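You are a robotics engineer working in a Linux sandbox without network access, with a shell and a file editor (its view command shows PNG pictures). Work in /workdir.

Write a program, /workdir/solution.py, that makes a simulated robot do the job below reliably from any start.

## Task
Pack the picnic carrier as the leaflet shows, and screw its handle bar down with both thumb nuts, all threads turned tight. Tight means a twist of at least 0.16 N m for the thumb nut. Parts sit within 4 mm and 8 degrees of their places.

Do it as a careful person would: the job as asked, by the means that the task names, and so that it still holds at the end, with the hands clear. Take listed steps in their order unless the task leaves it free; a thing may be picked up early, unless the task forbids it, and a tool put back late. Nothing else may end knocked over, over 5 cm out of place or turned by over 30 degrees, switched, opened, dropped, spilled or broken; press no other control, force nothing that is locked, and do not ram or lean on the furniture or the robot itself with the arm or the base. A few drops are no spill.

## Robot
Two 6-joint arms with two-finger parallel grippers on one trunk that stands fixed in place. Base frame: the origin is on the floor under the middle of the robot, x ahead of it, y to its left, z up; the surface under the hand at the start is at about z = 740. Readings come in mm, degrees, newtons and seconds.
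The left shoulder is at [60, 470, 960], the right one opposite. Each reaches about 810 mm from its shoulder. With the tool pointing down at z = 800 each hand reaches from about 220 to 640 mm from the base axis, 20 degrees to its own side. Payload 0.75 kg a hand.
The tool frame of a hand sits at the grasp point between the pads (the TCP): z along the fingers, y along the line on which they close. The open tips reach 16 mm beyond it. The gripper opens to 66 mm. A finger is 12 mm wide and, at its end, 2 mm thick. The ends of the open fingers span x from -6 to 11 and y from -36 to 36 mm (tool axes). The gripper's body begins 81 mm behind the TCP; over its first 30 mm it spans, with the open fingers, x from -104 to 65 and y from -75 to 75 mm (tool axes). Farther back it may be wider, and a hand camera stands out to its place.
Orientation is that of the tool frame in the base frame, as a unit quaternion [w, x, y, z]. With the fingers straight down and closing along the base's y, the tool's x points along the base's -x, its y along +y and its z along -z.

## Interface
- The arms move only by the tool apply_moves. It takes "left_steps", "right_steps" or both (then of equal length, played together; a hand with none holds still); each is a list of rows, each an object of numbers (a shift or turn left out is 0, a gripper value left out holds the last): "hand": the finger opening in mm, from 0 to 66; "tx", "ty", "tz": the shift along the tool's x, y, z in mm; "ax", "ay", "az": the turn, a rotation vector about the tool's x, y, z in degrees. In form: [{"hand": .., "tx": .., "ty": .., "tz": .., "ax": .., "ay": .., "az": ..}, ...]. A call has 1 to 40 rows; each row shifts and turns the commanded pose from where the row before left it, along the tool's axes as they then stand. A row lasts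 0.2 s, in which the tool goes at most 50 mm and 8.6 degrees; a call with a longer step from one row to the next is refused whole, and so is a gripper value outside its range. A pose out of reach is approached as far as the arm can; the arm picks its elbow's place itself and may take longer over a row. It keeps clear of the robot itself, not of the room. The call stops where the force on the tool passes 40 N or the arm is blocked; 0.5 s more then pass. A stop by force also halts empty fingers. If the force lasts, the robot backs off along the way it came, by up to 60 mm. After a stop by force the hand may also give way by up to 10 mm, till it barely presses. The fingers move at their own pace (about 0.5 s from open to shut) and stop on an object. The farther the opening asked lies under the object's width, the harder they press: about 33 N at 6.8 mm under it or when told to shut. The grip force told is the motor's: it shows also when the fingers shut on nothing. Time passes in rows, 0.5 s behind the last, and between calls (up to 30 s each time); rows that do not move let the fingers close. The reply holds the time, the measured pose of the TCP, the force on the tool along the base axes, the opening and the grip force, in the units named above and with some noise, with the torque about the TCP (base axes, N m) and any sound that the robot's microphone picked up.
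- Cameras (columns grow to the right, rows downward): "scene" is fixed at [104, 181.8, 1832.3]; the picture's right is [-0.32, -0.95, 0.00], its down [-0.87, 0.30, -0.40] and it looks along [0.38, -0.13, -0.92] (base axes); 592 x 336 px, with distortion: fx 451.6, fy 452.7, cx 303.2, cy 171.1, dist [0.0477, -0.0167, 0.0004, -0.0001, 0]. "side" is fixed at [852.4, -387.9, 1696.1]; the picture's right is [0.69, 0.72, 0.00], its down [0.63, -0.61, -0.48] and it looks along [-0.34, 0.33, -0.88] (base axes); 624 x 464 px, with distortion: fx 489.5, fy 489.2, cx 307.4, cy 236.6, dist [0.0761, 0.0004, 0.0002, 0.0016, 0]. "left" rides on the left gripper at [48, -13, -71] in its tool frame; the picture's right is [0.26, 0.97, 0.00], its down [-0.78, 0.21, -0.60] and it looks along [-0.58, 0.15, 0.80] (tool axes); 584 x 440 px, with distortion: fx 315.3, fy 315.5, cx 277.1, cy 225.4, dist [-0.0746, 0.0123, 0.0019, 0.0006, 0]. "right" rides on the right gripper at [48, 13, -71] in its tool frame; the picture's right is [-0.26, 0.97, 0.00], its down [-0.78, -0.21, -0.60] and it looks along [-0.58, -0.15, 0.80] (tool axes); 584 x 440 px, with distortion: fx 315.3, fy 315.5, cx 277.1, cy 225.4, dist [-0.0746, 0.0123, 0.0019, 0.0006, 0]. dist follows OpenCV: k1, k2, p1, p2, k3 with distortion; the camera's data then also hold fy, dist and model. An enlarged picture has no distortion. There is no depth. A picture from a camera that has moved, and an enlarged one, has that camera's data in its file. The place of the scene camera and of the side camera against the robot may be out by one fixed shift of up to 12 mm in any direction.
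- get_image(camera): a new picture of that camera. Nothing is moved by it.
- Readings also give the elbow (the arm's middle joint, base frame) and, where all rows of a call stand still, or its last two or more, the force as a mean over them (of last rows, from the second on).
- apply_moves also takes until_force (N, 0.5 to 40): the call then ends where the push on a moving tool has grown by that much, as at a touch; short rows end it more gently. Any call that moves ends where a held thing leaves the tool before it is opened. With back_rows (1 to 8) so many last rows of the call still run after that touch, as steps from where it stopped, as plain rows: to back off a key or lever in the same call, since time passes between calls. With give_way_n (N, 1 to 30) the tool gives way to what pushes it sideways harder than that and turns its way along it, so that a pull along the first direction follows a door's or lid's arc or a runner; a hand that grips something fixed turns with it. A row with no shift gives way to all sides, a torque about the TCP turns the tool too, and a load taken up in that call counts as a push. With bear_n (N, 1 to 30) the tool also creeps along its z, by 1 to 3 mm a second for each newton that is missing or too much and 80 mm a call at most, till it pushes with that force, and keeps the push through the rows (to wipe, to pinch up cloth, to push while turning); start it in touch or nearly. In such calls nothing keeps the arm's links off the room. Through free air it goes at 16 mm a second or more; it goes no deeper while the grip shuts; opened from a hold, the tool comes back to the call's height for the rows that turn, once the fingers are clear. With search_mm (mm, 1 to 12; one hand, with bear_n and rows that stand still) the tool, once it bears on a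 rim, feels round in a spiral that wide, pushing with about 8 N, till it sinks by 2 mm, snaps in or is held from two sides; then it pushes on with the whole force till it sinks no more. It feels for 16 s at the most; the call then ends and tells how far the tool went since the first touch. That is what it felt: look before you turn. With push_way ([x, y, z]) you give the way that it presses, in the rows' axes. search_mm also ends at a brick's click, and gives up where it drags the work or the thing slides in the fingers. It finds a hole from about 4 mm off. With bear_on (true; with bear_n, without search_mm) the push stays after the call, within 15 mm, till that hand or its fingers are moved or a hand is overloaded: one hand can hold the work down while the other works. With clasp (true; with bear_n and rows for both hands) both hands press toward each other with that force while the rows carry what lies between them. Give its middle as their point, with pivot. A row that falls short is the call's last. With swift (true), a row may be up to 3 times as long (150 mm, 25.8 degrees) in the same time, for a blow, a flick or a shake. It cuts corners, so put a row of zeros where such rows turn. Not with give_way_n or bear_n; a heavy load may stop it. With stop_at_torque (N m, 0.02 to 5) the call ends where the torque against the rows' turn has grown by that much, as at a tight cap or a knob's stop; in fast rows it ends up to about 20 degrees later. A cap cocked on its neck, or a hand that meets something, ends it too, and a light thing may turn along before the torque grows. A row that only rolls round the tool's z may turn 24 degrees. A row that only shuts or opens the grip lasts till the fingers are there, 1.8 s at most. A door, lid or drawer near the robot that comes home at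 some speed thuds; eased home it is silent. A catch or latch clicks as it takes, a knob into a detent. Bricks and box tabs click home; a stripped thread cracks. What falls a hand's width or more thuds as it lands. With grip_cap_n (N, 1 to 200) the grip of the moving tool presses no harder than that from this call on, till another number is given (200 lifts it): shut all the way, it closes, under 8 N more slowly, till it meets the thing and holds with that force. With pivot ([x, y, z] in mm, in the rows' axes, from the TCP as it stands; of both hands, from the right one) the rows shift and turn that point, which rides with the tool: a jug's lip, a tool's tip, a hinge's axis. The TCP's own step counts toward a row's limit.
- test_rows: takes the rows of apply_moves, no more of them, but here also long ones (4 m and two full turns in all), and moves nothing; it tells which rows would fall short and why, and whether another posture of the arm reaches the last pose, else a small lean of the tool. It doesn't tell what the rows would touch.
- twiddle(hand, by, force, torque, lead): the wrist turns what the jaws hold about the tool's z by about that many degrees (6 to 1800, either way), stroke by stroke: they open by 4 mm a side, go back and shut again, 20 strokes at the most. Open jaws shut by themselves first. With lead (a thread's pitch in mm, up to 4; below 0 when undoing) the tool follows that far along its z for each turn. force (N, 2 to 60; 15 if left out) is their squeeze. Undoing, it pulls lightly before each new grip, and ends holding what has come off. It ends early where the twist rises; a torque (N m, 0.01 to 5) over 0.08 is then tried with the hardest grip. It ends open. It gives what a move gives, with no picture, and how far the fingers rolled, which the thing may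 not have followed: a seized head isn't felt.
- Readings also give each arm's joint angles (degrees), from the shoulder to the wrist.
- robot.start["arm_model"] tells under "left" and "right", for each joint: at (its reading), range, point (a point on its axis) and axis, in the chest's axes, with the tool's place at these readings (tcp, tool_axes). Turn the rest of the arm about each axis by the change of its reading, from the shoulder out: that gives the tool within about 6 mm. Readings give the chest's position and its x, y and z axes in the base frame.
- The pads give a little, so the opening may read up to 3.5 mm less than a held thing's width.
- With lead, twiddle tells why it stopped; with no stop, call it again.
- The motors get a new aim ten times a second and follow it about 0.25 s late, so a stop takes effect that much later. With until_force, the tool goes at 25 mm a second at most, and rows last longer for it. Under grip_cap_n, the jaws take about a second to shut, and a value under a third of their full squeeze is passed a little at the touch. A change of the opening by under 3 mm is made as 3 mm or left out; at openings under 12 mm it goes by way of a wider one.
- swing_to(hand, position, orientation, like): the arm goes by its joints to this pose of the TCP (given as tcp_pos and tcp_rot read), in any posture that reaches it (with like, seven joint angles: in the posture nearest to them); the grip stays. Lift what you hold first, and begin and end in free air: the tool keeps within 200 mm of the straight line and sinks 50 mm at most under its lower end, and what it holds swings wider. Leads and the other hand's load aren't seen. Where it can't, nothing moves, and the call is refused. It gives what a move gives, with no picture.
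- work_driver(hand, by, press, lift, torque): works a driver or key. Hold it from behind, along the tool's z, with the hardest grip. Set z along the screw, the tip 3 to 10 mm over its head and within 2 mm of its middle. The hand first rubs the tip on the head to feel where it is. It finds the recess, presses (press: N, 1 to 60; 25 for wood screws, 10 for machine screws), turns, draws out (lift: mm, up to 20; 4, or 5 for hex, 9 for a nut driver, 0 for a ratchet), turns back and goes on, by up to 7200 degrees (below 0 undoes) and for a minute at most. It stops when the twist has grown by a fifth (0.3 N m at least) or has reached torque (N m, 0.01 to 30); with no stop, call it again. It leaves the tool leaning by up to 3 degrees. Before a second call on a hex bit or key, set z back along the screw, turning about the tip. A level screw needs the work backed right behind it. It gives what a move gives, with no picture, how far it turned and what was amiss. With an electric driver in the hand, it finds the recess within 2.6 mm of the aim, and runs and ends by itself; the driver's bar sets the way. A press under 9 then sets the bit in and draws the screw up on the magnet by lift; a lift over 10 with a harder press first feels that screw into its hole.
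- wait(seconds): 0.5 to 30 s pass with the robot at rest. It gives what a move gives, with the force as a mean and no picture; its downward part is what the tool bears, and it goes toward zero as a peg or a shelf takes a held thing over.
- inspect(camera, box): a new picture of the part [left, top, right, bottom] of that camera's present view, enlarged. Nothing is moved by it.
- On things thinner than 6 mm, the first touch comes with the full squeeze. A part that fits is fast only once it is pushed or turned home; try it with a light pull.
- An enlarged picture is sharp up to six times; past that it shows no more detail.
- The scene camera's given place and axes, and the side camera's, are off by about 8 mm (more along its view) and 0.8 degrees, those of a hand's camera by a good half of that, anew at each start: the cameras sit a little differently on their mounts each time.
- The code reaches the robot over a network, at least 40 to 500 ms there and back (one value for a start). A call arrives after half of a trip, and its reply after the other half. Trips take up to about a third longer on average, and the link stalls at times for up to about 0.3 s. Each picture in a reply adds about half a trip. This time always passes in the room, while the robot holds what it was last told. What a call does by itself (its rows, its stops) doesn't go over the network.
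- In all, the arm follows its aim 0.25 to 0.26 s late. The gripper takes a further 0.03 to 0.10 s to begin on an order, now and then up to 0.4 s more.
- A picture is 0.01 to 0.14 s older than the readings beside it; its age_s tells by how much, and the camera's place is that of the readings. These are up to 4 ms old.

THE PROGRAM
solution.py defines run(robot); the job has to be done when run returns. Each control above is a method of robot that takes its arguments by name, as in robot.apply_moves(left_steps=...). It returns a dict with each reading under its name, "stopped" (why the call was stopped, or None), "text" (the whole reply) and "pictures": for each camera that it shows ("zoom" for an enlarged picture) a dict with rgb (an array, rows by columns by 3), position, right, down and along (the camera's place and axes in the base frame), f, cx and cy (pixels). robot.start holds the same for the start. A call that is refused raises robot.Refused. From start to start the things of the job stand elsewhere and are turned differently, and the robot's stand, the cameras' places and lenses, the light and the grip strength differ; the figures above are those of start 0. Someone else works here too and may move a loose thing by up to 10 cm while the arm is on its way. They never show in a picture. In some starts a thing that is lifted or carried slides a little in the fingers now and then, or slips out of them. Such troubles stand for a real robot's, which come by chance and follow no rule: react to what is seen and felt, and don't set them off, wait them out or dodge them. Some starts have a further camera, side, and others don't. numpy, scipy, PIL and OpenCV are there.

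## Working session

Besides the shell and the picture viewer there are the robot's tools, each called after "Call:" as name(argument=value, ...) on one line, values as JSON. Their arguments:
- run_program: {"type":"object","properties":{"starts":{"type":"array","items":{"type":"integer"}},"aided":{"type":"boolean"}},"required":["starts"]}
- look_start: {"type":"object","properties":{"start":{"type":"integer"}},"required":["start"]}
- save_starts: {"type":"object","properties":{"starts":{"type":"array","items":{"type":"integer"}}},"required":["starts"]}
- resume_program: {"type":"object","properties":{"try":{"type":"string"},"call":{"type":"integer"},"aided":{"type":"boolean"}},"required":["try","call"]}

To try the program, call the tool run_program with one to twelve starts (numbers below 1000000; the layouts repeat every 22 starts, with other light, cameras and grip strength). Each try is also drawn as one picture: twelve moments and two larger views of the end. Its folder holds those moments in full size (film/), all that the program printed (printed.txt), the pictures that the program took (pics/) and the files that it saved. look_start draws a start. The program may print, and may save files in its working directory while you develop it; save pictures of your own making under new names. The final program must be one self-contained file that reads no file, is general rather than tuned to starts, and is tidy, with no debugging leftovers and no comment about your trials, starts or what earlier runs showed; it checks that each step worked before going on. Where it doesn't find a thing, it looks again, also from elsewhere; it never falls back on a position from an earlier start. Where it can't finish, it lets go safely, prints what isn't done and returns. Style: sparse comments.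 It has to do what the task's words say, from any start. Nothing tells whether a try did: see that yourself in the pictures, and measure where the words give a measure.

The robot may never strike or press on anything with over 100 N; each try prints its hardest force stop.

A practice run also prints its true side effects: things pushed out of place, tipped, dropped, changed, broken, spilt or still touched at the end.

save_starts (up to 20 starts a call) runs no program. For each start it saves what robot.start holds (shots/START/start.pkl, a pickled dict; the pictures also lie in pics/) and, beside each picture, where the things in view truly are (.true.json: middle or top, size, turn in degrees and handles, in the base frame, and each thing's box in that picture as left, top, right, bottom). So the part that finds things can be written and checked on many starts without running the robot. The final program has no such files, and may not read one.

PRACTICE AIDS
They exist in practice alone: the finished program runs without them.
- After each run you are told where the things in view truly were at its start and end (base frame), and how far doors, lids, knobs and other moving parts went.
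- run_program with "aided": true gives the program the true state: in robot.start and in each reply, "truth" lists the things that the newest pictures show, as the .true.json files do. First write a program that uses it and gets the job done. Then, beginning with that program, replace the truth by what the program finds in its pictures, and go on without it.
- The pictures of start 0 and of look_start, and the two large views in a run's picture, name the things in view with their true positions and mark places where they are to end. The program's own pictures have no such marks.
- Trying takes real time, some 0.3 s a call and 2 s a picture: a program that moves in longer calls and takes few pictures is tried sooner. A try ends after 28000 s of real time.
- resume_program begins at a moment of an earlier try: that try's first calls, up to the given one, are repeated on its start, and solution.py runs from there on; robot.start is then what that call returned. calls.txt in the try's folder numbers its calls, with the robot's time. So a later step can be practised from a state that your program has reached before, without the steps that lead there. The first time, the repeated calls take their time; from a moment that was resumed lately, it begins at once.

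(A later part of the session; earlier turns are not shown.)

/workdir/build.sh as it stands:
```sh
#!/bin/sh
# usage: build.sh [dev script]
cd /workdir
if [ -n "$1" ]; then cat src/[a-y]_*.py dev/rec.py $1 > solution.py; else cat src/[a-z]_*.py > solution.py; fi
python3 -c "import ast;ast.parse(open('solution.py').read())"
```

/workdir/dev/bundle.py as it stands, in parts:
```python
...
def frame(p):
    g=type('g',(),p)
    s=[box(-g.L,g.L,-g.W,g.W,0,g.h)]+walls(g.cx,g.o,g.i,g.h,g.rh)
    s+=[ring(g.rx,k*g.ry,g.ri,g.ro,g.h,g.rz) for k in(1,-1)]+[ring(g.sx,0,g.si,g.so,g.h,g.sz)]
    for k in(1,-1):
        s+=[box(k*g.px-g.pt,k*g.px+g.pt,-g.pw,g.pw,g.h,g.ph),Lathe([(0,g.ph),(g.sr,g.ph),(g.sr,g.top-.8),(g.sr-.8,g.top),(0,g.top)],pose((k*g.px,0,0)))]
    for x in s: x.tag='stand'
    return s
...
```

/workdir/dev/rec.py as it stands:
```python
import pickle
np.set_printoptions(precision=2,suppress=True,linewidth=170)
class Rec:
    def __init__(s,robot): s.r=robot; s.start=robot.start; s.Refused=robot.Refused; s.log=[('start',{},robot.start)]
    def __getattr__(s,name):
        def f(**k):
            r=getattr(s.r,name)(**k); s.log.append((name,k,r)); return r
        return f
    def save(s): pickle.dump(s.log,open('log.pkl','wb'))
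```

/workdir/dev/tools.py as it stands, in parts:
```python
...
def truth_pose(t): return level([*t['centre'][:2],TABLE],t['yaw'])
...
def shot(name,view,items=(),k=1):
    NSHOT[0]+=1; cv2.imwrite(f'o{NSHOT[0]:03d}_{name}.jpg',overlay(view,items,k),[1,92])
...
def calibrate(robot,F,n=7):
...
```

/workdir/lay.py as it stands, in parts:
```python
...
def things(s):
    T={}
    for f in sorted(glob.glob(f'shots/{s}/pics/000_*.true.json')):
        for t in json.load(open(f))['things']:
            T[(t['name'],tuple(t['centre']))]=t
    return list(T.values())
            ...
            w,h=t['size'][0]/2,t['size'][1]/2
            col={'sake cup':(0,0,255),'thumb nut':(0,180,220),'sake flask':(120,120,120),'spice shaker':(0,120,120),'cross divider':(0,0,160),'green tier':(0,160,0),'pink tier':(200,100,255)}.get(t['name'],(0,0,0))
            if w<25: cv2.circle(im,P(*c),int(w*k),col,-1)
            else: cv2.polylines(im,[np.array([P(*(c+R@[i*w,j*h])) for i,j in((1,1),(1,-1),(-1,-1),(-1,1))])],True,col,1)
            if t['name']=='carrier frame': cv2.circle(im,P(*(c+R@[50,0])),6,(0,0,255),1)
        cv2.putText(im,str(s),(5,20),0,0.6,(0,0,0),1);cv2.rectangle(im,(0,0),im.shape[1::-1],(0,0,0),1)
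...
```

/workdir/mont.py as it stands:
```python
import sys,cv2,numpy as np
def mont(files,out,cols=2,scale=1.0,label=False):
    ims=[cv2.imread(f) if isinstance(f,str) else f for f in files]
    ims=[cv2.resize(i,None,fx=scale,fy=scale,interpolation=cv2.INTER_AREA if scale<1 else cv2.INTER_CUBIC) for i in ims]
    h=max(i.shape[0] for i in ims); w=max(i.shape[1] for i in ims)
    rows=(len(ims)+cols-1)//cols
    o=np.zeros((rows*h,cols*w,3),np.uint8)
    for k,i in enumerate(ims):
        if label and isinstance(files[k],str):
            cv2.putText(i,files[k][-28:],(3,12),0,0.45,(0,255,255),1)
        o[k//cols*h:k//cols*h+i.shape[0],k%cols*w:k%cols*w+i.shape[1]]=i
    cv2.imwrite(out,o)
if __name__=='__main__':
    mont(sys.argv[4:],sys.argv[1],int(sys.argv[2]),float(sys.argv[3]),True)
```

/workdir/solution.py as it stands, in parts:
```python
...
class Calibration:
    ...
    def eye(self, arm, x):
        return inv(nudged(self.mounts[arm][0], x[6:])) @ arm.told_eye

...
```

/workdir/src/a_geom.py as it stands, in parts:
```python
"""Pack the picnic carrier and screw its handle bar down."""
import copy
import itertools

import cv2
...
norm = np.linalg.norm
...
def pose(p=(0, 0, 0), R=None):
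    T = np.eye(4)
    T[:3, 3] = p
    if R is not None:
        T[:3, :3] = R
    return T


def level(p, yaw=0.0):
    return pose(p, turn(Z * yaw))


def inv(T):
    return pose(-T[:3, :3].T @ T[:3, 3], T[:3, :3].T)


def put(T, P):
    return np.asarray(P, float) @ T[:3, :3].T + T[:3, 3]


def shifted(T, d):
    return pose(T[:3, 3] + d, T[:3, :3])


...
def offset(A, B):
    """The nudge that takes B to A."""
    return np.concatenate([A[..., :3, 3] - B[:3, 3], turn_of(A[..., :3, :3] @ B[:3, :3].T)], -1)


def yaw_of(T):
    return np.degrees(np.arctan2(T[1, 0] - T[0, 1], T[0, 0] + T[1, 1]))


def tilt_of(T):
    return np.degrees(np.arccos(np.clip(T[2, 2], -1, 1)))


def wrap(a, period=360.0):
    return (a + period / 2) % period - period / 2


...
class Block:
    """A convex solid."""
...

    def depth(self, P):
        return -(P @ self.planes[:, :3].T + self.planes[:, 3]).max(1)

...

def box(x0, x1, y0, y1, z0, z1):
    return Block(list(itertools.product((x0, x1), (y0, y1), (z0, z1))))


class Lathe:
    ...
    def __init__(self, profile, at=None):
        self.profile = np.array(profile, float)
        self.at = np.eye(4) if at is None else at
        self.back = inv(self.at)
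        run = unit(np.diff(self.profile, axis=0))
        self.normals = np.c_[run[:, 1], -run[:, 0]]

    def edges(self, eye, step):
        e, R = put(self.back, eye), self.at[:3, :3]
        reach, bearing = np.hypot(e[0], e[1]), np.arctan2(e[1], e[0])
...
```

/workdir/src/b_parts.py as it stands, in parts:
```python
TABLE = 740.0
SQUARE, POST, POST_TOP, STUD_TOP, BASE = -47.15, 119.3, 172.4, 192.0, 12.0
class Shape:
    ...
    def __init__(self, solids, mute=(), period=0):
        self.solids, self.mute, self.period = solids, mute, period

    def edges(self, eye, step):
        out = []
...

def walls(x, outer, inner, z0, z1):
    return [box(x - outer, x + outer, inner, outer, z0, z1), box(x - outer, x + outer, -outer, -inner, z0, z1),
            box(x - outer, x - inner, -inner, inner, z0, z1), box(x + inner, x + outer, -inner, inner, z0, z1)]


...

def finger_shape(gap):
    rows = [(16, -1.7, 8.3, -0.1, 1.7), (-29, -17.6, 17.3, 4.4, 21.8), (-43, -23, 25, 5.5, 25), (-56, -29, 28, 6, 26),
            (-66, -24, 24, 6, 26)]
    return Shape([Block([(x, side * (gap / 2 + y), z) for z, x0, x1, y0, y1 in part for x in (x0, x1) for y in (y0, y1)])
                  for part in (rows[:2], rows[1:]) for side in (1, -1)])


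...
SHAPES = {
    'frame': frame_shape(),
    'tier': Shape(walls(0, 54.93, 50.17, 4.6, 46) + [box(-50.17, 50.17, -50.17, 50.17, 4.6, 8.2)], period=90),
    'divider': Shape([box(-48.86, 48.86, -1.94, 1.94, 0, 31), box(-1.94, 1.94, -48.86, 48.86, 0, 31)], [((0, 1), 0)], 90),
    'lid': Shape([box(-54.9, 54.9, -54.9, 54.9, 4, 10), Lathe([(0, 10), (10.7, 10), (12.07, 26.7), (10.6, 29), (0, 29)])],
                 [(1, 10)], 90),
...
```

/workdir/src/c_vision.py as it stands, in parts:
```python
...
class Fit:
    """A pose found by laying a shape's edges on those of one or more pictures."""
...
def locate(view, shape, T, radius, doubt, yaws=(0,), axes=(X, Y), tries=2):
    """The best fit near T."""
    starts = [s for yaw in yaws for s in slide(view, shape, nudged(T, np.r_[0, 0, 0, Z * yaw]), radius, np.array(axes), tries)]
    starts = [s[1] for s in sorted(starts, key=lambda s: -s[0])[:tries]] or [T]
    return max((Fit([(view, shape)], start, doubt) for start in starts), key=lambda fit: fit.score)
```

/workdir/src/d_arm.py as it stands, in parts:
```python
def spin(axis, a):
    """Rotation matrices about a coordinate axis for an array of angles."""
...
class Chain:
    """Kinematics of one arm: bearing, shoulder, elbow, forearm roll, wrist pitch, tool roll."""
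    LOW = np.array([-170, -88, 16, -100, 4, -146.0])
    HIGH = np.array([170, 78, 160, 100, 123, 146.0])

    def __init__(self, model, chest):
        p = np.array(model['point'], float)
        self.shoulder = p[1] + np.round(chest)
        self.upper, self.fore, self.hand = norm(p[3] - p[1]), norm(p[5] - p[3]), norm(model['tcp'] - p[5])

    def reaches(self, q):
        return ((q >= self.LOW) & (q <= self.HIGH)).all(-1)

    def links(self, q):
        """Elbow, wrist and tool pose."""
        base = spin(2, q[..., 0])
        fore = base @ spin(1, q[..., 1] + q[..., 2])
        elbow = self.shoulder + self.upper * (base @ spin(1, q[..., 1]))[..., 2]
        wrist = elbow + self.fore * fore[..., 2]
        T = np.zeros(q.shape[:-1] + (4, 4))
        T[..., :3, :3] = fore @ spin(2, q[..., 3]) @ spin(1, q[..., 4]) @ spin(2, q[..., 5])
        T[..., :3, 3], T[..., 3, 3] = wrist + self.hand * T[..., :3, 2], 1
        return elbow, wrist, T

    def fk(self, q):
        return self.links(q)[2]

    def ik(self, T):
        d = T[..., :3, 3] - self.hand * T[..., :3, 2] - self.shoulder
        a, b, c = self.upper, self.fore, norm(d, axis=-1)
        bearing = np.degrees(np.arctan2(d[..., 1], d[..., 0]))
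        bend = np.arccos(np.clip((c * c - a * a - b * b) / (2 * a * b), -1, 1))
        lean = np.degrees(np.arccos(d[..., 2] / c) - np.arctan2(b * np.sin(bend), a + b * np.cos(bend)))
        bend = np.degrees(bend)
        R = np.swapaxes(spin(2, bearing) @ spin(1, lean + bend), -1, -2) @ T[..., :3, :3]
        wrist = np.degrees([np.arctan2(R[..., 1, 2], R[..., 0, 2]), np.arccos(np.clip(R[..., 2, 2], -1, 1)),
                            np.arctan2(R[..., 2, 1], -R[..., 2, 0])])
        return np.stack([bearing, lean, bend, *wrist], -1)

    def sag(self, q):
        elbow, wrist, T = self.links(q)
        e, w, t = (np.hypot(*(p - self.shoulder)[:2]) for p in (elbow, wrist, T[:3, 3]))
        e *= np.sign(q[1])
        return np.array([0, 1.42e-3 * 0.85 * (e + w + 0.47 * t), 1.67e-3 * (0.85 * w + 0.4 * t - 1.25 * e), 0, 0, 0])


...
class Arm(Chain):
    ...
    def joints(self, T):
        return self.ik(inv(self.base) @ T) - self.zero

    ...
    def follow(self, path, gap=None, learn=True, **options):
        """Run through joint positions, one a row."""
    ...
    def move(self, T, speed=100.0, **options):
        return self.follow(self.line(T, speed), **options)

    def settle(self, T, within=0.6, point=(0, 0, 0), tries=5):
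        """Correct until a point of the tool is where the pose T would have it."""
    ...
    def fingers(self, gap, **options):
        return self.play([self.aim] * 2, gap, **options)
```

```bash
cd /workdir; python3 - <<'E'
s=open('src/a_geom.py').read()
a=s.index("    def depth(self, P):"); b=s.index("def box(")
s=s[:a]+'''    def span(self, P, D, margin):
        """Where the rays (P, D) enter and leave this solid grown by margin."""
        height = P @ self.planes[:, :3].T + self.planes[:, 3] - margin
        rate = D @ self.planes[:, :3].T
        t = -height / np.where(np.abs(rate) < 1e-9, 1e-9, rate)
        return np.where(rate <= -1e-9, t, 0).max(1).clip(0), np.where(rate > -1e-9, t, np.inf).min(1)

    def hit(self, P, D, margin):
        enter, leave = self.span(P, D, margin)
        return np.where(enter < leave, enter, np.inf)


'''+s[b:]
s=s.replace("import itertools\n","import functools\nimport itertools\n")
s=s.replace('''        self.normals = np.c_[run[:, 1], -run[:, 0]]
''','''        self.normals = np.c_[run[:, 1], -run[:, 0]]
        self.corners = put(self.at, [(r * np.cos(a), r * np.sin(a), z) for r, z in self.profile
                                     for a in np.arange(16) * np.pi / 8])
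''')
open('src/a_geom.py','w').write(s)
s=open('src/b_parts.py').read()
s=s.replace('''        self.solids, self.mute, self.period = solids, mute, period
''','''        self.solids, self.mute, self.period = solids, mute, period
        self.corners = np.vstack([solid.corners for solid in solids])
''').replace("def finger_shape(gap):","@functools.lru_cache(None)\ndef finger_shape(gap):")
open('src/b_parts.py','w').write(s)
s=open('src/d_arm.py').read()
s=s.replace("np.clip((c * c - a * a - b * b) / (2 * a * b), -1, 1)","np.clip((c * c - a * a - b * b) / (2 * a * b), -1, 0.96)").replace("LOW = np.array([-170, -88, 16,","LOW = np.array([-170, -88, 22,")
s=s.replace('''        """Elbow, wrist and tool pose."""
        base = spin(2, q[..., 0])
        fore = base @ spin(1, q[..., 1] + q[..., 2])
        elbow = self.shoulder + self.upper * (base @ spin(1, q[..., 1]))[..., 2]
        wrist = elbow + self.fore * fore[..., 2]
        T = np.zeros(q.shape[:-1] + (4, 4))
        T[..., :3, :3] = fore @ spin(2, q[..., 3]) @ spin(1, q[..., 4]) @ spin(2, q[..., 5])
        T[..., :3, 3], T[..., 3, 3] = wrist + self.hand * T[..., :3, 2], 1
        return elbow, wrist, T
''','''        """The poses of the forearm, at the elbow, and of the tool."""
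        base = spin(2, q[..., 0])
        F, T = np.zeros((2,) + q.shape[:-1] + (4, 4)) + np.eye(4)
        F[..., :3, :3] = base @ spin(1, q[..., 1] + q[..., 2])
        F[..., :3, 3] = self.shoulder + self.upper * (base @ spin(1, q[..., 1]))[..., 2]
        T[..., :3, :3] = F[..., :3, :3] @ spin(2, q[..., 3]) @ spin(1, q[..., 4]) @ spin(2, q[..., 5])
        T[..., :3, 3] = F[..., :3, 3] + self.fore * F[..., :3, 2] + self.hand * T[..., :3, 2]
        return F, T
''').replace("self.links(q)[2]","self.links(q)[1]").replace('''        elbow, wrist, T = self.links(q)
        e, w, t = (np.hypot(*(p - self.shoulder)[:2]) for p in (elbow, wrist, T[:3, 3]))''','''        F, T = self.links(q)
        e, w, t = (np.hypot(*(p - self.shoulder)[:2]) for p in (F[:3, 3], put(F, Z * self.fore), T[:3, 3]))''')
open('src/d_arm.py','w').write(s)
E
cat > src/f_plan.py <<'E'


HAND = [box(-31, 25, -75, 75, -104, -65), box(25, 67, -25, 25, -92, -66), box(-105, -25, -27, 27, -140, -84),
        box(-30, 30, -30, 30, -230, -104)]
FOREARM = box(-35, 35, -35, 35, 0, 330)


class Thing:
    def __init__(self, name, kind, T=None):
        self.name, self.kind, self.shape, self.T = name, kind, SHAPES[kind], T
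        self.hull, self.crown_of, self.packed = Block(self.shape.corners), None, False

    @property
    def crown(self):
        """Points all over what shows from above."""
        if self.crown_of is None or np.abs(self.crown_of - self.T).max() > 0.01:
            corners, back = put(self.T, self.shape.corners), inv(self.T)
            low, high = corners.min(0), corners.max(0)
            step = 6 if (high - low).max() < 300 else 15
            sky = np.mgrid[low[0]:high[0]:step, low[1]:high[1]:step, high[2] + 1:high[2] + 2].reshape(3, -1).T
            drop = self.shape.hit(put(back, sky), np.tile(-back[:3, 2], (len(sky), 1)), 0)
            edges = put(self.T, self.shape.edges(put(back, self.T[:3, 3] + 1e4 * Z), step / 2)[0])
            points = np.vstack([edges, sky[drop < 1e4] - drop[drop < 1e4, None] * Z])
            points = points[np.argsort(-points[:, 2])]
            self.crown_points = points[np.unique(np.round(points[:, :2] / 3), axis=0, return_index=True)[1]]
            self.crown_of = self.T.copy()
        return self.crown_points


def rise_over(blocks, T, points, margin):
    """How far the blocks at T have to rise to pass over the points."""
    rise, back = 0.0, inv(T)
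    for block in blocks:
        corners = put(T, block.corners)
        low, high = corners.min(0) - margin, corners.max(0) + margin
        near = points[(points > low).all(1) & (points[:, 0] < high[0]) & (points[:, 1] < high[1])]
        if len(near):
            enter, leave = block.span(put(back, near), -back[None, :3, 2], margin)
            rise = max(rise, leave[enter < leave].max(initial=0))
    return rise


def rise_of(arm, q, gap, points, margin, load=None):
    F, T = (arm.base @ link for link in arm.links(q + arm.zero))
    rise = max(rise_over(finger_shape(round(gap)).solids, T, points, margin), rise_over(HAND, T, points, margin + 3),
               rise_over([FOREARM], F, points, margin + 10))
    return rise if load is None else max(rise, rise_over([load[0].hull], T @ load[1], points, margin))


def strain(q):
    """How awkward a posture is."""
    return (np.maximum(45 - q[..., 2], 0) / 12) ** 2 + (q[..., 3] / 45) ** 2 + (np.maximum(np.abs(q[..., 5]) - 100, 0) / 30) ** 2 \
        + (np.maximum(q[..., 4] - 110, 0) / 10) ** 2 + (np.maximum(30 - q[..., 4], 0) / 10) ** 2


class Grip:
    """A way to hold a thing: G is the tool's pose in the thing's axes. Grips of one family differ by a symmetry."""
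    PAD = np.array([3.0, 0, 10])

    def __init__(self, family, point, bearing, tilt, width, opening, cost=0.0):
        R = spin(2, bearing - 90.0) @ spin(1, 180.0 + tilt)
        self.G = pose(point - R @ self.PAD, R)
        self.family, self.width, self.opening = (family, tilt), width, opening
        self.cost = cost + (tilt / 14) ** 2


TILTS = (0, 10, -10, 20, -20, 30, -30, 42, -42)


def grips_on(kind):
    def around(step, point, width, opening, family=0, cost=0.0):
        return [Grip((family, flip), spin(2, float(a)) @ point, a + flip, tilt, width, opening, cost)
                for a in range(0, 360, step) for flip in ((0, 180) if np.any(point[:2]) else (0,)) for tilt in TILTS]

    if kind == 'tier':
        return around(90, (52.55, 0, 30), 4.8, 26)
    if kind == 'divider':
        return around(90, (0, 22, 22), 3.9, 20)
    if kind == 'lid':
        return [Grip(a % 90, (0, 0, 20), a, tilt, 23, 46) for a in range(0, 360, 15) for tilt in TILTS]
    if kind == 'bar':
        return [Grip(0, (0, 0, 41), a, tilt, 10.8, 34) for a in (90, 270) for tilt in TILTS]
    height, width = {'shaker': (66, 28), 'flask': (103, 25), 'cup': (14, 40), 'nut': (9.5, 27)}[kind]
    return around(15, (0, 0, height), width, min(width + 20, 66))


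def grip_cost(arm, grip, T, points, opening=None, ceiling=np.inf):
    """The cost of reaching down to the grip on a thing at T, among the points."""
    tool = T @ grip.G
    q = arm.joints(tool)
    cost = strain(q)
    if not arm.reaches(q) or cost >= ceiling or min(put(tool, b.corners)[:, 2].min() for b in HAND) < TABLE + 6:
        return np.inf
    for margin, extra in ((10, 0), (6, 0.7), (3, 2.5), (1.5, 6)):
        if not rise_of(arm, q, opening or grip.opening, points, margin):
            return cost + extra
    return np.inf


def route(arm, goal, points, gap, load=None, margin=18.0):
    """Joint positions that lead up, over all the points and down to the joint position goal."""
    start, ends = arm.q, [arm.T, arm.tool(goal)]
    n = int(np.abs(goal - start).max() / 4 + norm((ends[1] - ends[0])[:2, 3]) / 25) + 2
    across = arm.tool(np.linspace(start, goal, n))
    across[:, 2, 3] = height = max(T[2, 3] for T in ends)
    for _ in range(4):
        rise = max(rise_of(arm, q, gap, points, margin, load) for q in arm.joints(across))
        if rise < 2:
            break
        across[:, 2, 3] = height = height + rise
    legs = [np.linspace(a, b, int(abs(a[2, 3] - b[2, 3]) / 10) + 2) for a, b in ((ends[0], across[0]), (across[-1], ends[1]))]
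    return arm.joints(np.concatenate([legs[0], across, legs[1]]))


def timed(arm, path, speed):
    """The path cut into rows, with gentle ends."""
    T = arm.tool(path)
    length = np.maximum(norm(np.diff(T[:, :3, 3], axis=0), axis=1), (np.abs(np.diff(path, axis=0)) * [6, 6, 6, 6, 6, 4]).max(1))
    along = np.r_[0, np.cumsum(length + 1e-6)]
    pace = np.ones(max(int(np.ceil(along[-1] / (0.2 * speed))), 1))
    pace = np.convolve(pace, [1, 2, 1])
    stops = np.cumsum(pace) / pace.sum() * along[-1]
    return np.array([np.interp(stops, along, joint) for joint in path.T]).T
E
cat >> dev/tools.py <<'E'
KIND={'carrier frame':'frame','green tier':'tier','white tier':'tier','pink tier':'tier','cross divider':'divider','tier lid':'lid','sake flask':'flask','sake cup':'cup','spice shaker':'shaker','handle bar':'bar','thumb nut':'nut'}
def truth_things(start): return [Thing(t['name'],KIND[t['name']],truth_pose(t)) for t in start['truth'] if t['name'] in KIND]
ON_TABLE=np.array([15,15,.6,.15,.15,8])
class Lab:
    def __init__(s,robot,n=7):
        s.robot=robot; s.things=truth_things(robot.start); s.frame=s.things[0]
        s.arms,s.cal=calibrate(robot,s.frame.T,n); s.frame.T=s.cal.places['frame']
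    def points(s,*but): return np.vstack([t.crown for t in s.things if t not in but])
    def travel(s,a,T,gap=None,speed=200):
        but=[a.load[0]] if a.load else []
        path=route(a,a.joints(T),s.points(*but),max(gap or 0,a.gap),a.load)
        return a.follow(timed(a,path,speed),gap)
    def look(s,a,*but):
        v=a.look()
        if a.load: a.load[0].T=v.tool@a.load[1]
        v.bodies+=[(t.shape,t.T,1.0) for t in s.things if t not in but and norm(t.T[:2,3]-v.tool[:2,3])<250]
        return v
    def plan(s,t,target,arms=None,fam=None):
        best=(np.inf,); P=s.points(t); grips=[g for g in grips_on(t.kind) if fam is None or fam(g)]
        for a in arms or s.arms:
            for f in sorted({g.family for g in grips},key=lambda f:abs(f[1])):
                gs=[g for g in grips if g.family==f]
                if gs[0].cost>=best[0]: continue
                c1,g1=min(((grip_cost(a,g,t.T,P),g) for g in gs),key=lambda c:c[0])
                if c1+g1.cost>=best[0]: continue
                c2,g2=min(((grip_cost(a,g,target,P,g.width+8),g) for g in gs),key=lambda c:c[0]) if target is not None else (0,g1)
                if c1+c2+g1.cost<best[0]: best=(c1+c2+g1.cost,a,g1,g2)
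        return best
    def pick(s,a,t,g,cap=200):
        tool=t.T@g.G; s.travel(a,tool@pose(-75*Z),g.opening)
        v=s.look(a,t); fit=locate(v,t.shape,t.T,15,ON_TABLE,(0,) if not t.shape.period else (-2,0,2)); print(t.name,'seen',round(fit.score,2),offset(fit.T,t.T),fit.spread)
        shot('see',v,[(t.shape,fit.T)])
        t.T=level((*fit.T[:2,3],TABLE),yaw_of(fit.T) if t.shape.period else yaw_of(t.T)); tool=t.T@g.G
        a.move(shifted(tool,25*Z)); a.move(tool,50); a.settle(tool,1.0,tries=3)
        a.fingers(0,grip_cap_n=cap); a.fingers(0); H=inv(a.T)@t.T
        print('  grip',a.gap,a.squeeze,offset(a.T,tool),a.reply['stopped'])
        a.load=(t,H); s.held(a,'shut'); a.move(shifted(a.T,25*Z),50); s.held(a,'lift')
    def held(s,a,tag):
        t,H=a.load; v=s.look(a,t); T0=v.tool@H
        C=np.diag(np.square([1.,1,1,4,4,4])); L=np.eye(6); L[:3,3:]=np.cross(np.eye(3),T0[:3,3]-put(v.tool,Grip.PAD)).T*np.pi/180
        fit=Fit([(v,t.shape)],T0,L@C@L.T,None,(16,12,8,6,4,3,2,2,2)); d=offset(inv(v.tool)@fit.T,H)
        print('  ',tag,'held',round(fit.score,2),d,'spread',fit.spread,'gap',a.gap,'tilt',round(tilt_of(fit.T),1),'z',round(fit.T[2,3]-TABLE,1)); shot(tag,v,[(t.shape,fit.T)])
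        a.load=(t,inv(v.tool)@fit.T); t.T=fit.T; return v
E
cat > dev/y4.py <<'E'
def run(robot):
    robot=Rec(robot)
    try:
        L=Lab(robot,5)
        for i in (3,5,4,8,9,10,11,13):
            t=L.things[i]; c=L.plan(t,None); print(t.name,c[0],c[1].side,c[2].family); a,g=c[1:3]; T=t.T
            L.pick(a,t,g,15 if t.kind=='cup' else 200)
            a.move(shifted(a.T,40*Z),150);a.move(shifted(a.T,-40*Z),150); L.held(a,'shake')
            tool=level((*t.T[:2,3],TABLE),yaw_of(t.T))@inv(a.load[1]); a.move(shifted(tool,5*Z),50); a.move(tool,15); a.fingers(g.opening); t.T=a.T@a.load[1]; a.load=None
            a.move(a.T@pose(-75*Z)); v=L.look(a,t); fit=locate(v,t.shape,t.T,15,ON_TABLE); print('  put',round(fit.score,2),offset(fit.T,t.T))
            a.move(shifted(a.T,100*Z)); L.travel(a,pose([170,np.sign(a.shoulder[1])*250,1130],spin(2,-np.sign(a.shoulder[1])*63.)@spin(1,180.)))
    finally: robot.save()
E
./build.sh "dev/tools.py dev/y4.py"
```

```text
(no output)
```

Call:
run_program(starts=[15], aided=true)

```text
start 15: the program ran to its end; ended at 278 s after 195 calls; force stops 0; side effects: none; picture: runs/014_start15/film.png
truly, at the start (base frame, mm): carrier frame middle [352.0, 39.0, 836.0], turned -90.0 degrees; green tier middle [623.0, 435.0, 763.0], turned 158.0 degrees; white tier middle [369.0, 450.0, 763.0], turned -79.0 degrees; pink tier middle [469.0, 261.0, 763.0], turned -106.0 degrees; cross divider middle [367.0, -155.0, 755.0], turned -90.0 degrees; tier lid middle [319.0, 268.0, 754.0], turned -90.0 degrees; sake flask middle [504.0, -82.0, 798.0], turned 88.0 degrees; sake cup middle [510.0, -199.0, 754.0], turned 10.0 degrees; sake flask middle [597.0, 140.0, 798.0], turned 125.0 degrees; sake cup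 middle [376.0, -267.0, 754.0], turned -105.0 degrees; spice shaker middle [481.0, 118.0, 780.0], turned 58.0 degrees; handle bar middle [409.0, -443.0, 765.0], turned 47.0 degrees; thumb nut middle [742.0, -277.0, 748.0], turned 45.0 degrees; thumb nut middle [622.0, -385.0, 748.0], turned -4.0 degrees
truly, at the end (base frame, mm): carrier frame middle [352.0, 39.0, 836.0], turned -90.0 degrees; green tier middle [623.0, 435.0, 763.0], turned 158.0 degrees; white tier middle [369.0, 450.0, 763.0], turned -79.0 degrees; pink tier middle [466.0, 265.0, 763.0], turned -106.0 degrees; cross divider middle [370.0, -152.0, 755.0], turned -90.0 degrees; tier lid middle [318.0, 269.0, 754.0], turned -90.0 degrees; sake flask middle [504.0, -82.0, 798.0], turned 88.0 degrees; sake cup middle [510.0, -199.0, 754.0], turned 10.0 degrees; sake flask middle [594.0, 139.0, 798.0], turned 125.0 degrees; sake cup middle [374.0, -268.0, 754.0], turned -105.0 degrees; spice shaker middle [480.0, 119.0, 780.0], turned 58.0 degrees; handle bar middle [412.0, -440.0, 765.0], turned 47.0 degrees; thumb nut middle [742.0, -277.0, 748.0], turned 45.0 degrees; thumb nut middle [621.0, -384.0, 748.0], turned -4.0 degrees
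.3 tilt 0.8 z 13.8
  put 0.56 [-0.74  0.27 -0.06  0.01 -0.    0.19]
sake cup 0.000822123528576497 right ((0, 0), 0)
sake cup seen 0.54 [-1.2   0.67  0.12  0.    0.    0.  ] [0.25 0.21 0.54 0.15 0.15 8.  ]
  grip 40.3 14.7 [-0.12  0.42 -0.53 -0.    0.15  0.17] None
   shut held 0.58 [ 1.04  0.16 -0.31  0.2  -0.    0.11] spread [0.22 0.19 0.28 0.52 0.5  4.  ] gap 40.3 tilt 0.1 z 0.3
   lift held 0.58 [ 0.03  0.05 -0.07 -0.12 -0.06 -0.01] spread [0.2  0.2  0.28 0.55 0.48 3.98] gap 40.3 tilt 0.3 z 25.3
   shake held 0.6 [-0.02  0.02 -0.   -0.06 -0.04 -0.01] spread [0.2  0.21 0.27 0.54 0.48 3.98] gap 40.3 tilt 0.3 z 27.3
  put 0.51 [-0.52 -0.09  0.    0.   -0.   -0.01]
spice shaker 4.9440530285027424e-05 left ((0, 0), 0)
spice shaker seen 0.45 [-4.02  1.14 -0.    0.   -0.   -0.02] [0.35 0.36 0.59 0.15 0.15 8.  ]
  grip 26.4 30.1 [-0.42  0.34 -1.8  -0.01  0.19 -0.1 ] None
   shut held 0.4 [-0.59 -0.02 -0.31  0.48 -0.19 -0.02] spread [0.53 0.44 0.68 0.43 0.51 3.99] gap 26.4 tilt 0.5 z 0.3
   lift held 0.51 [-0.24  0.05 -0.14  0.11 -0.14 -0.02] spread [0.34 0.28 0.67 0.33 0.37 4.  ] gap 26.4 tilt 0.2 z 19.2
   shake held 0.51 [-0.04 -0.02 -0.08  0.04 -0.04 -0.01] spread [0.34 0.28 0.68 0.33 0.38 3.99] gap 26.4 tilt 0.4 z 20.0
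  put 0.49 [-0.65 -0.38 -0.04  0.   -0.    0.19]
handle bar 0.0007801602990258154 right (0, 0)
handle bar seen 0.72 [-1.31 -1.14 -0.03  0.01  0.01  0.55] [0.55 0.5  0.58 0.15 0.15 0.15]
  grip 10.1 29.9 [ 0.38  0.1  -0.19 -0.02 -0.19  0.23] None
   shut held 0.54 [-1.76 -1.12  0.35  1.26 -2.26 -0.3 ] spread [0.64 0.76 0.83 1.14 1.11 0.58] gap 10.1 tilt 2.6 z -0.4
   lift held 0.59 [-0.34 -0.07  0.19  0.05 -0.29 -0.04] spread [0.47 0.57 0.81 1.12 1.1  0.55] gap 10.1 tilt 2.6 z 23.3
   shake held 0.61 [ 0.07  0.06  0.25 -0.05  0.22 -0.11] spread [0.45 0.55 0.78 1.12 1.1  0.56] gap 10.1 tilt 2.6 z 23.9
  put 0.68 [ 2.52  0.72 -0.06  0.   -0.   -0.14]
thumb nut 0.14353736790671254 right ((0, 0), 0)
thumb nut seen 0.46 [-1.78 -0.72  0.    0.    0.    0.  ] [0.29 0.35 0.58 0.15 0.15 8.  ]
  grip 25.8 29.8 [ 0.96  0.67  2.11  0.19 -0.07  0.32] None
   shut held 0.4 [-0.23  0.08 -0.01  0.2  -0.46 -0.06] spread [0.54 0.52 0.64 1.57 2.08 3.99] gap 25.8 tilt 0.5 z 0.0
   lift held 0.44 [-0.01  0.02 -0.04  0.02 -0.05 -0.01] spread [0.53 0.48 0.62 1.47 2.01 3.99] gap 25.8 tilt 0.8 z 20.3
   shake held 0.45 [ 0.   -0.02 -0.02  0.07 -0.03  0.  ] spread [0.53 0.49 0.63 1.48 2.02 3.99] gap 25.8 tilt 0.7 z 23.5
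  put 0.46 [ 1.78  1.38 -0.   -0.   -0.   -0.  ]
```

```bash
cd /workdir; head -32 runs/014_start15/printed.txt; cd runs/014_start15; python3 ../../mont.py /tmp/m.png 4 0.72 o*_see.jpg o*_lift.jpg
```

```text
left mount 0.69 [ 1.95 -6.7  -1.34 -0.31  0.18  0.27]
  zero [-0.03 -0.42 -0.21 -0.01  1.8   4.4  -0.    0.    0.12 -0.    0.45 -0.  ] eye [ 1.57 -7.14 -1.52 -0.56  0.46  0.16] frame [-4.47 -0.9   0.    0.    0.    0.3 ]
right mount 0.8 [-3.19  5.05 -4.5  -0.19 -0.06  0.29]
  zero [ 0.45 -0.11  0.11 -0.87  0.37 -1.47 -0.06 -0.27  0.37 -0.24 -0.11  0.  ] eye [-3.3   4.92 -4.79 -0.25  0.09  0.25] frame [-3.69 -0.1   0.    0.    0.    0.37]
  res [0.42 0.48 0.45 0.15 0.15 0.1 ]
  res [0.37 0.13 0.49 0.11 0.12 0.06]
pink tier 2.3498771773831957e-05 left ((0, 0), 0)
pink tier seen 0.6 [-3.73  0.94  0.36 -0.03  0.    0.18] [0.33 0.17 0.29 0.14 0.15 0.22]
  grip 4.4 29.8 [ 1.48  0.4   0.5  -0.13 -0.36  0.22] None
   shut held 0.5 [-0.21  0.66 -0.54  0.43  0.31 -0.34] spread [0.58 0.2  0.59 0.48 0.83 0.3 ] gap 4.4 tilt 0.4 z 0.4
   lift held 0.57 [-0.23  0.1   0.19 -0.05 -0.18 -0.07] spread [0.56 0.2  0.57 0.45 0.83 0.3 ] gap 4.4 tilt 0.7 z 21.3
   shake held 0.6 [-0.03  0.07  0.21 -0.02 -0.25  0.06] spread [0.51 0.17 0.56 0.43 0.8  0.29] gap 4.4 tilt 0.7 z 23.1
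  put 0.55 [ 1.04  0.08  0.64 -0.03  0.    0.  ]
tier lid 0.00012855772083882413 left (15, 0)
tier lid seen 0.77 [-4.05  0.59  0.55  0.02  0.    0.32] [0.18 0.17 0.35 0.14 0.14 0.28]
  grip 22.0 29.7 [-0.15  0.04 -0.14 -0.2  -0.07  0.14] None
   shut held 0.68 [-0.15  0.06 -0.95 -0.36 -0.72  0.01] spread [0.11 0.1  0.2  0.31 0.3  0.21] gap 22.0 tilt 0.9 z 1.0
   lift held 0.72 [ 0.05  0.02  0.09  0.17  0.73 -0.03] spread [0.11 0.09 0.17 0.25 0.26 0.19] gap 22.0 tilt 0.3 z 25.9
   shake held 0.73 [ 0.    0.04  0.03 -0.11 -0.04  0.  ] spread [0.11 0.09 0.17 0.25 0.25 0.19] gap 22.0 tilt 0.5 z 24.6
  put 0.8 [ 0.04 -0.04 -0.11  0.    0.01  0.07]
cross divider 0.5462004064537727 right ((0, 180), 10)
cross divider seen 0.72 [-2.14 -0.71  0.    0.   -0.    0.42] [0.15 0.2  0.58 0.15 0.15 0.21]
  grip 2.9 30.2 [ 1.08  2.07  2.3   0.02 -0.06  0.13] None
   shut held 0.76 [-0.87  0.45  0.45  1.5  -1.12  0.31] spread [0.21 0.69 0.83 1.05 0.4  0.09] gap 2.9 tilt 1.9 z -0.6
   lift held 0.75 [ 0.05 -0.28 -0.17  0.86 -0.01  0.12] spread [0.22 0.9  0.82 1.57 0.42 0.1 ] gap 2.9 tilt 2.5 z 23.0
   shake held 0.75 [ 0.05 -0.22 -0.17  0.47  0.02  0.06] spread [0.22 0.8  0.83 1.31 0.42 0.1 ] gap 2.9 tilt 2.8 z 24.9
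  put 0.7 [-0.3  -0.09  0.    0.   -0.    0.13]
sake flask 2.1532362049097937 left ((0, 0), -20)
sake flask seen 0.51 [-3.25  0.19  0.08 -0.    0.    0.  ] [0.58 0.29 0.55 0.14 0.15 8.  ]
  grip 24.5 30.2 [ 1.01 -0.45 -0.26  0.19  0.08  0.04] None
   shut held 0.42 [ 0.51 -0.13 -0.85  0.26  0.38 -0.05] spread [0.82 0.33 0.56 0.24 0.58 4.  ] gap 24.5 tilt 0.5 z 0.6
   lift held 0.55 [-0.85 -0.14 -0.08  0.06 -0.61 -0.07] spread [0.56 0.23 0.41 0.18 0.41 3.95] gap 24.5 tilt 0.9 z 14.8
```

View /tmp/m.png

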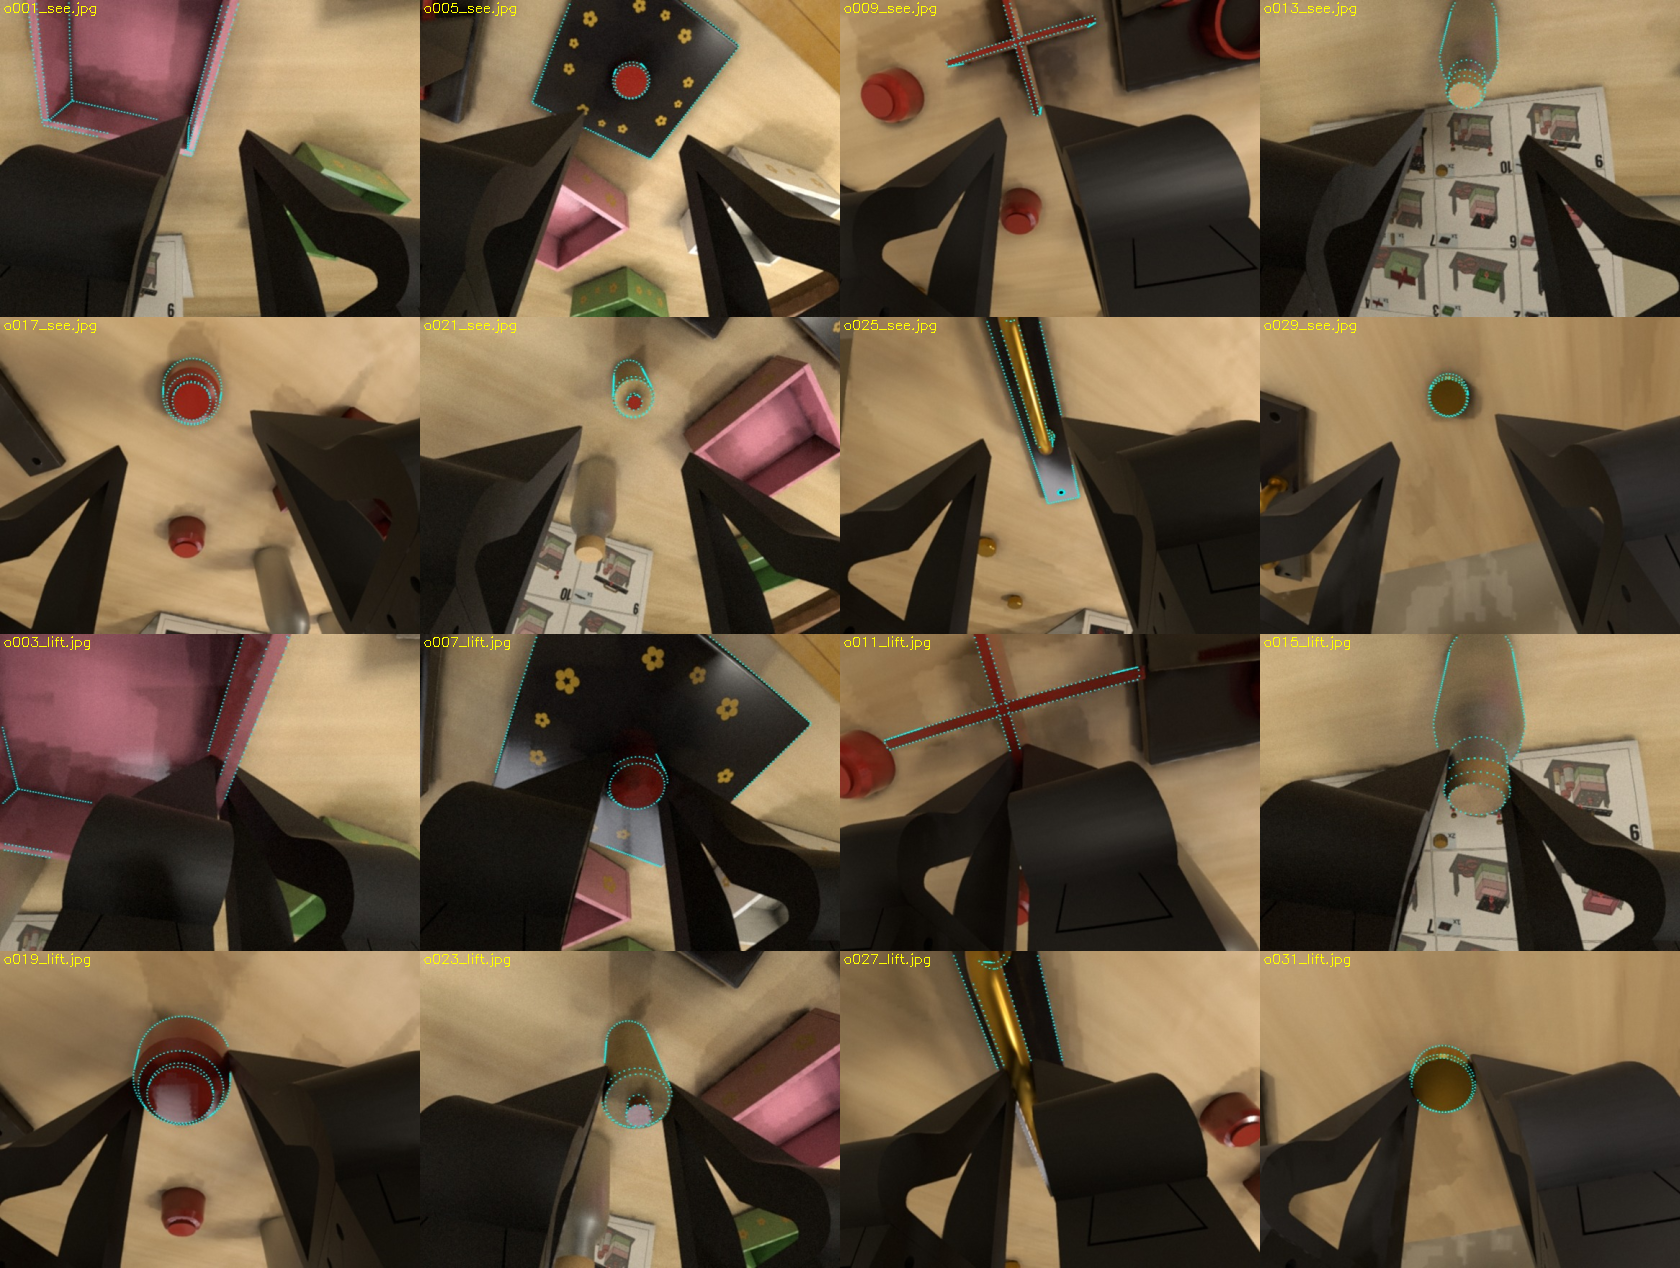

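```bash
cd /workdir; python3 - <<'E'
s=open('src/b_parts.py').read()
s=s.replace('''def walls(''','''class Group:
    """Several shapes, each at its pose."""

    def __init__(self, members):
        self.members = members

    def edges(self, eye, step):
        found = [(T, *shape.edges(put(inv(T), eye), step)) for shape, T in self.members]
        return (np.vstack([put(T, P) for T, P, _, _ in found]), np.vstack([D @ T[:3, :3].T for T, _, D, _ in found]),
                np.concatenate([rim for *_, rim in found]))

    def hit(self, P, D, margin):
        return np.min([shape.hit(put(inv(T), P), D @ T[:3, :3], margin) for shape, T in self.members], 0)


def walls(''',1)
open('src/b_parts.py','w').write(s)
s=open('dev/tools.py').read()
s=s.replace("C=np.diag(np.square([1.,1,1,4,4,4]))","C=np.diag(np.square([.7,.7,.5,1,1,1]))")
s=s.replace("s.travel(a,tool@pose(-75*Z),g.opening)","s.travel(a,tool@pose((15,0,-85)),66)").replace("a.move(shifted(tool,25*Z));","a.move(shifted(tool,30*Z),gap=g.opening);")
s+='''
    def carrier(s): return Group([(s.frame.shape,np.eye(4))]+[(t.shape,t.seat) for t in s.things if t.packed])
    def see_frame(s,v,*but):
        v.bodies=[b for b in v.bodies if not any(b[0] is t.shape and b[1] is t.T for t in s.things if t.packed or t is s.frame)]
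        fit=Fit([(v,s.carrier())],s.frame.T,np.array([2,2,.8,.2,.2,1]),None,(10,8,6,4,3,2,2)); print('     frame',round(fit.score,2),offset(fit.T,s.frame.T),fit.spread)
        s.frame.T=fit.T
        for t in s.things:
            if t.packed: t.T=fit.T@t.seat
    def both(s,a,tag):
        t=a.load[0]; v=s.held(a,tag); v.bodies.append((t.shape,t.T,1.5)); s.see_frame(v); shot('fr',v,[(s.carrier(),s.frame.T)])
    def place(s,a,t,seat,depth,g2,release=True):
        tool=s.frame.T@seat@g2.G; a.load=(t,a.load[1])
        guess=tool@a.load[1]
        def goal(up):
            S=s.frame.T@seat; yaw=wrap(yaw_of(guess)-yaw_of(S),t.shape.period) if t.shape.period else 0
            yaw=yaw_of(guess)-yaw_of(S)-yaw
            return S@level(Z*up,yaw)@inv(a.load[1])
        s.travel(a,goal(depth+15)); s.both(a,'hover')
        a.move(goal(depth+3),40); a.settle(goal(depth+3),.7,a.load[1][:3,3]); s.both(a,'low')
        ok=a.settle(goal(depth+3),.6,a.load[1][:3,3]); print('   aligned',ok,offset(a.T@a.load[1],goal(0)@a.load[1]))
        for z in (max(depth-4,0),-3):
            a.move(goal(z),15,learn=False); print('   down',z,offset(a.T@a.load[1],goal(0)@a.load[1]),a.reply[a.side+'_ft_force'],a.reply['stopped'])
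        s.both(a,'down'); print('   rel',offset(inv(s.frame.T)@t.T,seat))
        if not release: return
        a.move(a.T,15,learn=False); a.fingers(g2.width+8); t.T=a.T@a.load[1]; a.load=None
        a.move(shifted(a.T,60*Z),60); a.fingers(66); v=s.look(a,t); v.bodies.append((t.shape,t.T,1.5)); s.see_frame(v); v=s.look(a,t)
        fit=Fit([(v,t.shape)],t.T,np.array([3,3,5,3,3,3]),None,(16,12,8,6,4,3,2,2)); t.T=fit.T; t.seat=inv(s.frame.T)@t.T; t.packed=True; d=offset(t.seat,seat); d[5]=wrap(d[5],t.shape.period or 1e-3)
        print('   RESULT',t.name,round(fit.score,2),d,fit.spread); shot('res',v,[(t.shape,t.T)])
'''
open('dev/tools.py','w').write(s)
E
cat > dev/y4.py <<'E'
def run(robot):
    robot=Rec(robot)
    try:
        L=Lab(robot,5)
        for i,p,depth in ((1,(SQUARE,0,13),5.5),(4,(SQUARE,0,21),38),(2,(SQUARE,0,54.5),5),(3,(SQUARE,0,96),5),(5,(SQUARE,0,138),4.5),(10,(91,0,12),17.3),(6,(47,-33.06,12),17.3),(8,(47,33.06,12),17.3),(7,(47,-33.06,105),24),(9,(47,33.06,105),24),(11,(0,0,POST_TOP),19.6)):
            t=L.things[i]; seat=pose(p); c=L.plan(t,L.frame.T@seat)
            if c[0]==np.inf: print(t.name,'no plan'); continue
            print(t.name,round(c[0],1),c[1].side,c[2].family); a,g,g2=c[1:]
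            L.pick(a,t,g,15 if t.kind=='cup' else 200); L.place(a,t,seat,depth,g2)
            L.travel(a,pose([170,np.sign(a.shoulder[1])*250,1130],spin(2,-np.sign(a.shoulder[1])*63.)@spin(1,180.)))
        robot.get_image(camera='side')
    finally: robot.save()
E
./build.sh "dev/tools.py dev/y4.py"
```

```text
(no output)
```

Call:
run_program(starts=[15], aided=true)

```text
start 15: the program crashed; ended at 116 s after 82 calls; force stops 0; side effects: none; picture: runs/015_start15/film.png
truly, at the start (base frame, mm): carrier frame middle [352.0, 39.0, 836.0], turned -90.0 degrees; green tier middle [623.0, 435.0, 763.0], turned 158.0 degrees; white tier middle [369.0, 450.0, 763.0], turned -79.0 degrees; pink tier middle [469.0, 261.0, 763.0], turned -106.0 degrees; cross divider middle [367.0, -155.0, 755.0], turned -90.0 degrees; tier lid middle [319.0, 268.0, 754.0], turned -90.0 degrees; sake flask middle [504.0, -82.0, 798.0], turned 88.0 degrees; sake cup middle [510.0, -199.0, 754.0], turned 10.0 degrees; sake flask middle [597.0, 140.0, 798.0], turned 125.0 degrees; sake cup middle [376.0, -267.0, 754.0], turned -105.0 degrees; spice shaker middle [481.0, 118.0, 780.0], turned 58.0 degrees; handle bar middle [409.0, -443.0, 765.0], turned 47.0 degrees; thumb nut middle [742.0, -277.0, 748.0], turned 45.0 degrees; thumb nut middle [622.0, -385.0, 748.0], turned -4.0 degrees
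truly, at the end (base frame, mm): carrier frame middle [352.0, 39.0, 836.0], turned -90.0 degrees; green tier middle [351.0, 85.0, 778.0], turned 180.0 degrees; white tier middle [369.0, 450.0, 763.0], turned -79.0 degrees; pink tier middle [469.0, 261.0, 763.0], turned -106.0 degrees; cross divider middle [424.0, -209.0, 755.0], turned -93.0 degrees; tier lid middle [319.0, 268.0, 754.0], turned -90.0 degrees; sake flask middle [504.0, -82.0, 798.0], turned 88.0 degrees; sake cup middle [510.0, -199.0, 754.0], turned 10.0 degrees; sake flask middle [597.0, 140.0, 798.0], turned 125.0 degrees; sake cup middle [376.0, -267.0, 754.0], turned -105.0 degrees; spice shaker middle [481.0, 118.0, 780.0], turned 58.0 degrees; handle bar middle [409.0, -443.0, 765.0], turned 47.0 degrees; thumb nut middle [742.0, -277.0, 748.0], turned 45.0 degrees; thumb nut middle [622.0, -385.0, 748.0], turned -4.0 degrees; leaflet middle [794.0, 73.0, 873.0], turned -87.0 degrees
.3  0.22] gap 4.4 tilt 0.1 z 15.8
     frame 0.57 [ 0.02 -0.33  0.09 -0.01 -0.05  0.01] [0.12 0.12 0.29 0.17 0.15 0.08]
   rel [  0.73  -0.06   1.73  -0.19   0.15 -90.04]
     frame 0.67 [-0.09  0.07 -0.12  0.02 -0.05 -0.  ] [0.13 0.15 0.38 0.17 0.15 0.06]
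   RESULT green tier 0.67 [ 0.69  0.01  1.22  0.24  0.22 -0.18] [0.17 0.26 0.28 0.26 0.28 0.14]
cross divider 3.4 right ((0, 0), -20)
cross divider seen 0.42 [ 14.24 -12.35   0.02  -0.     0.01  -0.63] [0.28 0.65 0.59 0.15 0.15 0.38]
  grip 0.0 23.7 [ 0.14  0.9  -0.39 -0.1  -0.25  0.19] None
   shut held 0.02 [ 0.01 -0.03 -0.    0.02  0.01 -0.02] spread [0.75 0.77 0.62 0.99 0.96 0.87] gap 0.0 tilt 0.1 z -0.0
   lift held 0.04 [ 0.   -0.01  0.    0.02  0.01  0.04] spread [0.65 0.73 0.62 0.98 0.97 0.74] gap 0.0 tilt 0.2 z 25.2
   hover held 0.04 [-0.   -0.    0.   -0.01  0.01 -0.01] spread [0.79 0.75 0.62 0.97 0.96 0.86] gap 0.0 tilt 0.4 z 78.1
     frame 0.61 [ 0.71 -0.66  0.63  0.06  0.02  0.05] [0.2  0.21 0.25 0.15 0.18 0.2 ]
   low held 0.04 [-0.   -0.03  0.    0.02 -0.01  0.01] spread [0.59 0.75 0.62 0.98 0.95 0.76] gap 0.0 tilt 0.3 z 62.8
     frame 0.6 [ 0.24  0.18 -0.19 -0.   -0.01  0.08] [0.15 0.23 0.2  0.17 0.18 0.16]
   aligned True [-0.05  0.16 40.41  0.19 -0.13 -0.21]
   down 34 [-0.32  1.98 38.94  0.57 -0.2  -0.28] [-2.5, -4.8, 2.3] None
   down -3 [-0.7  -0.87 -0.88  0.09  0.11  0.08] [-0.7, -1.0, 3.0] None
Traceback (most recent call last):
  File "solution.py", line 916, in run
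    L.pick(a,t,g,15 if t.kind=='cup' else 200); L.place(a,t,seat,depth,g2)
                                                ~~~~~~~^^^^^^^^^^^^^^^^^^^
  File "solution.py", line 902, in place
    s.both(a,'down'); print('   rel',offset(inv(s.frame.T)@t.T,seat))
    ~~~~~~^^^^^^^^^^
  File "solution.py", line 889, in both
    t=a.load[0]; v=s.held(a,tag); v.bodies.append((t.shape,t.T,1.5)); s.see_frame(v); shot('fr',v,[(s.carrier(),s.frame.T)])
                   ~~~~~~^^^^^^^
  File "solution.py", line 878, in held
    print('  ',tag,'held',round(fit.score,2),d,'spread',fit.spread,'gap',a.gap,'tilt',round(tilt_of(fit.T),1),'z',round(fit.T[2,3]-TABLE,1)); shot(tag,v,[(t.shape,fit.T)])
                                                        ^^^^^^^^^^
AttributeError: 'Fit' object has no attribute 'spread'
```

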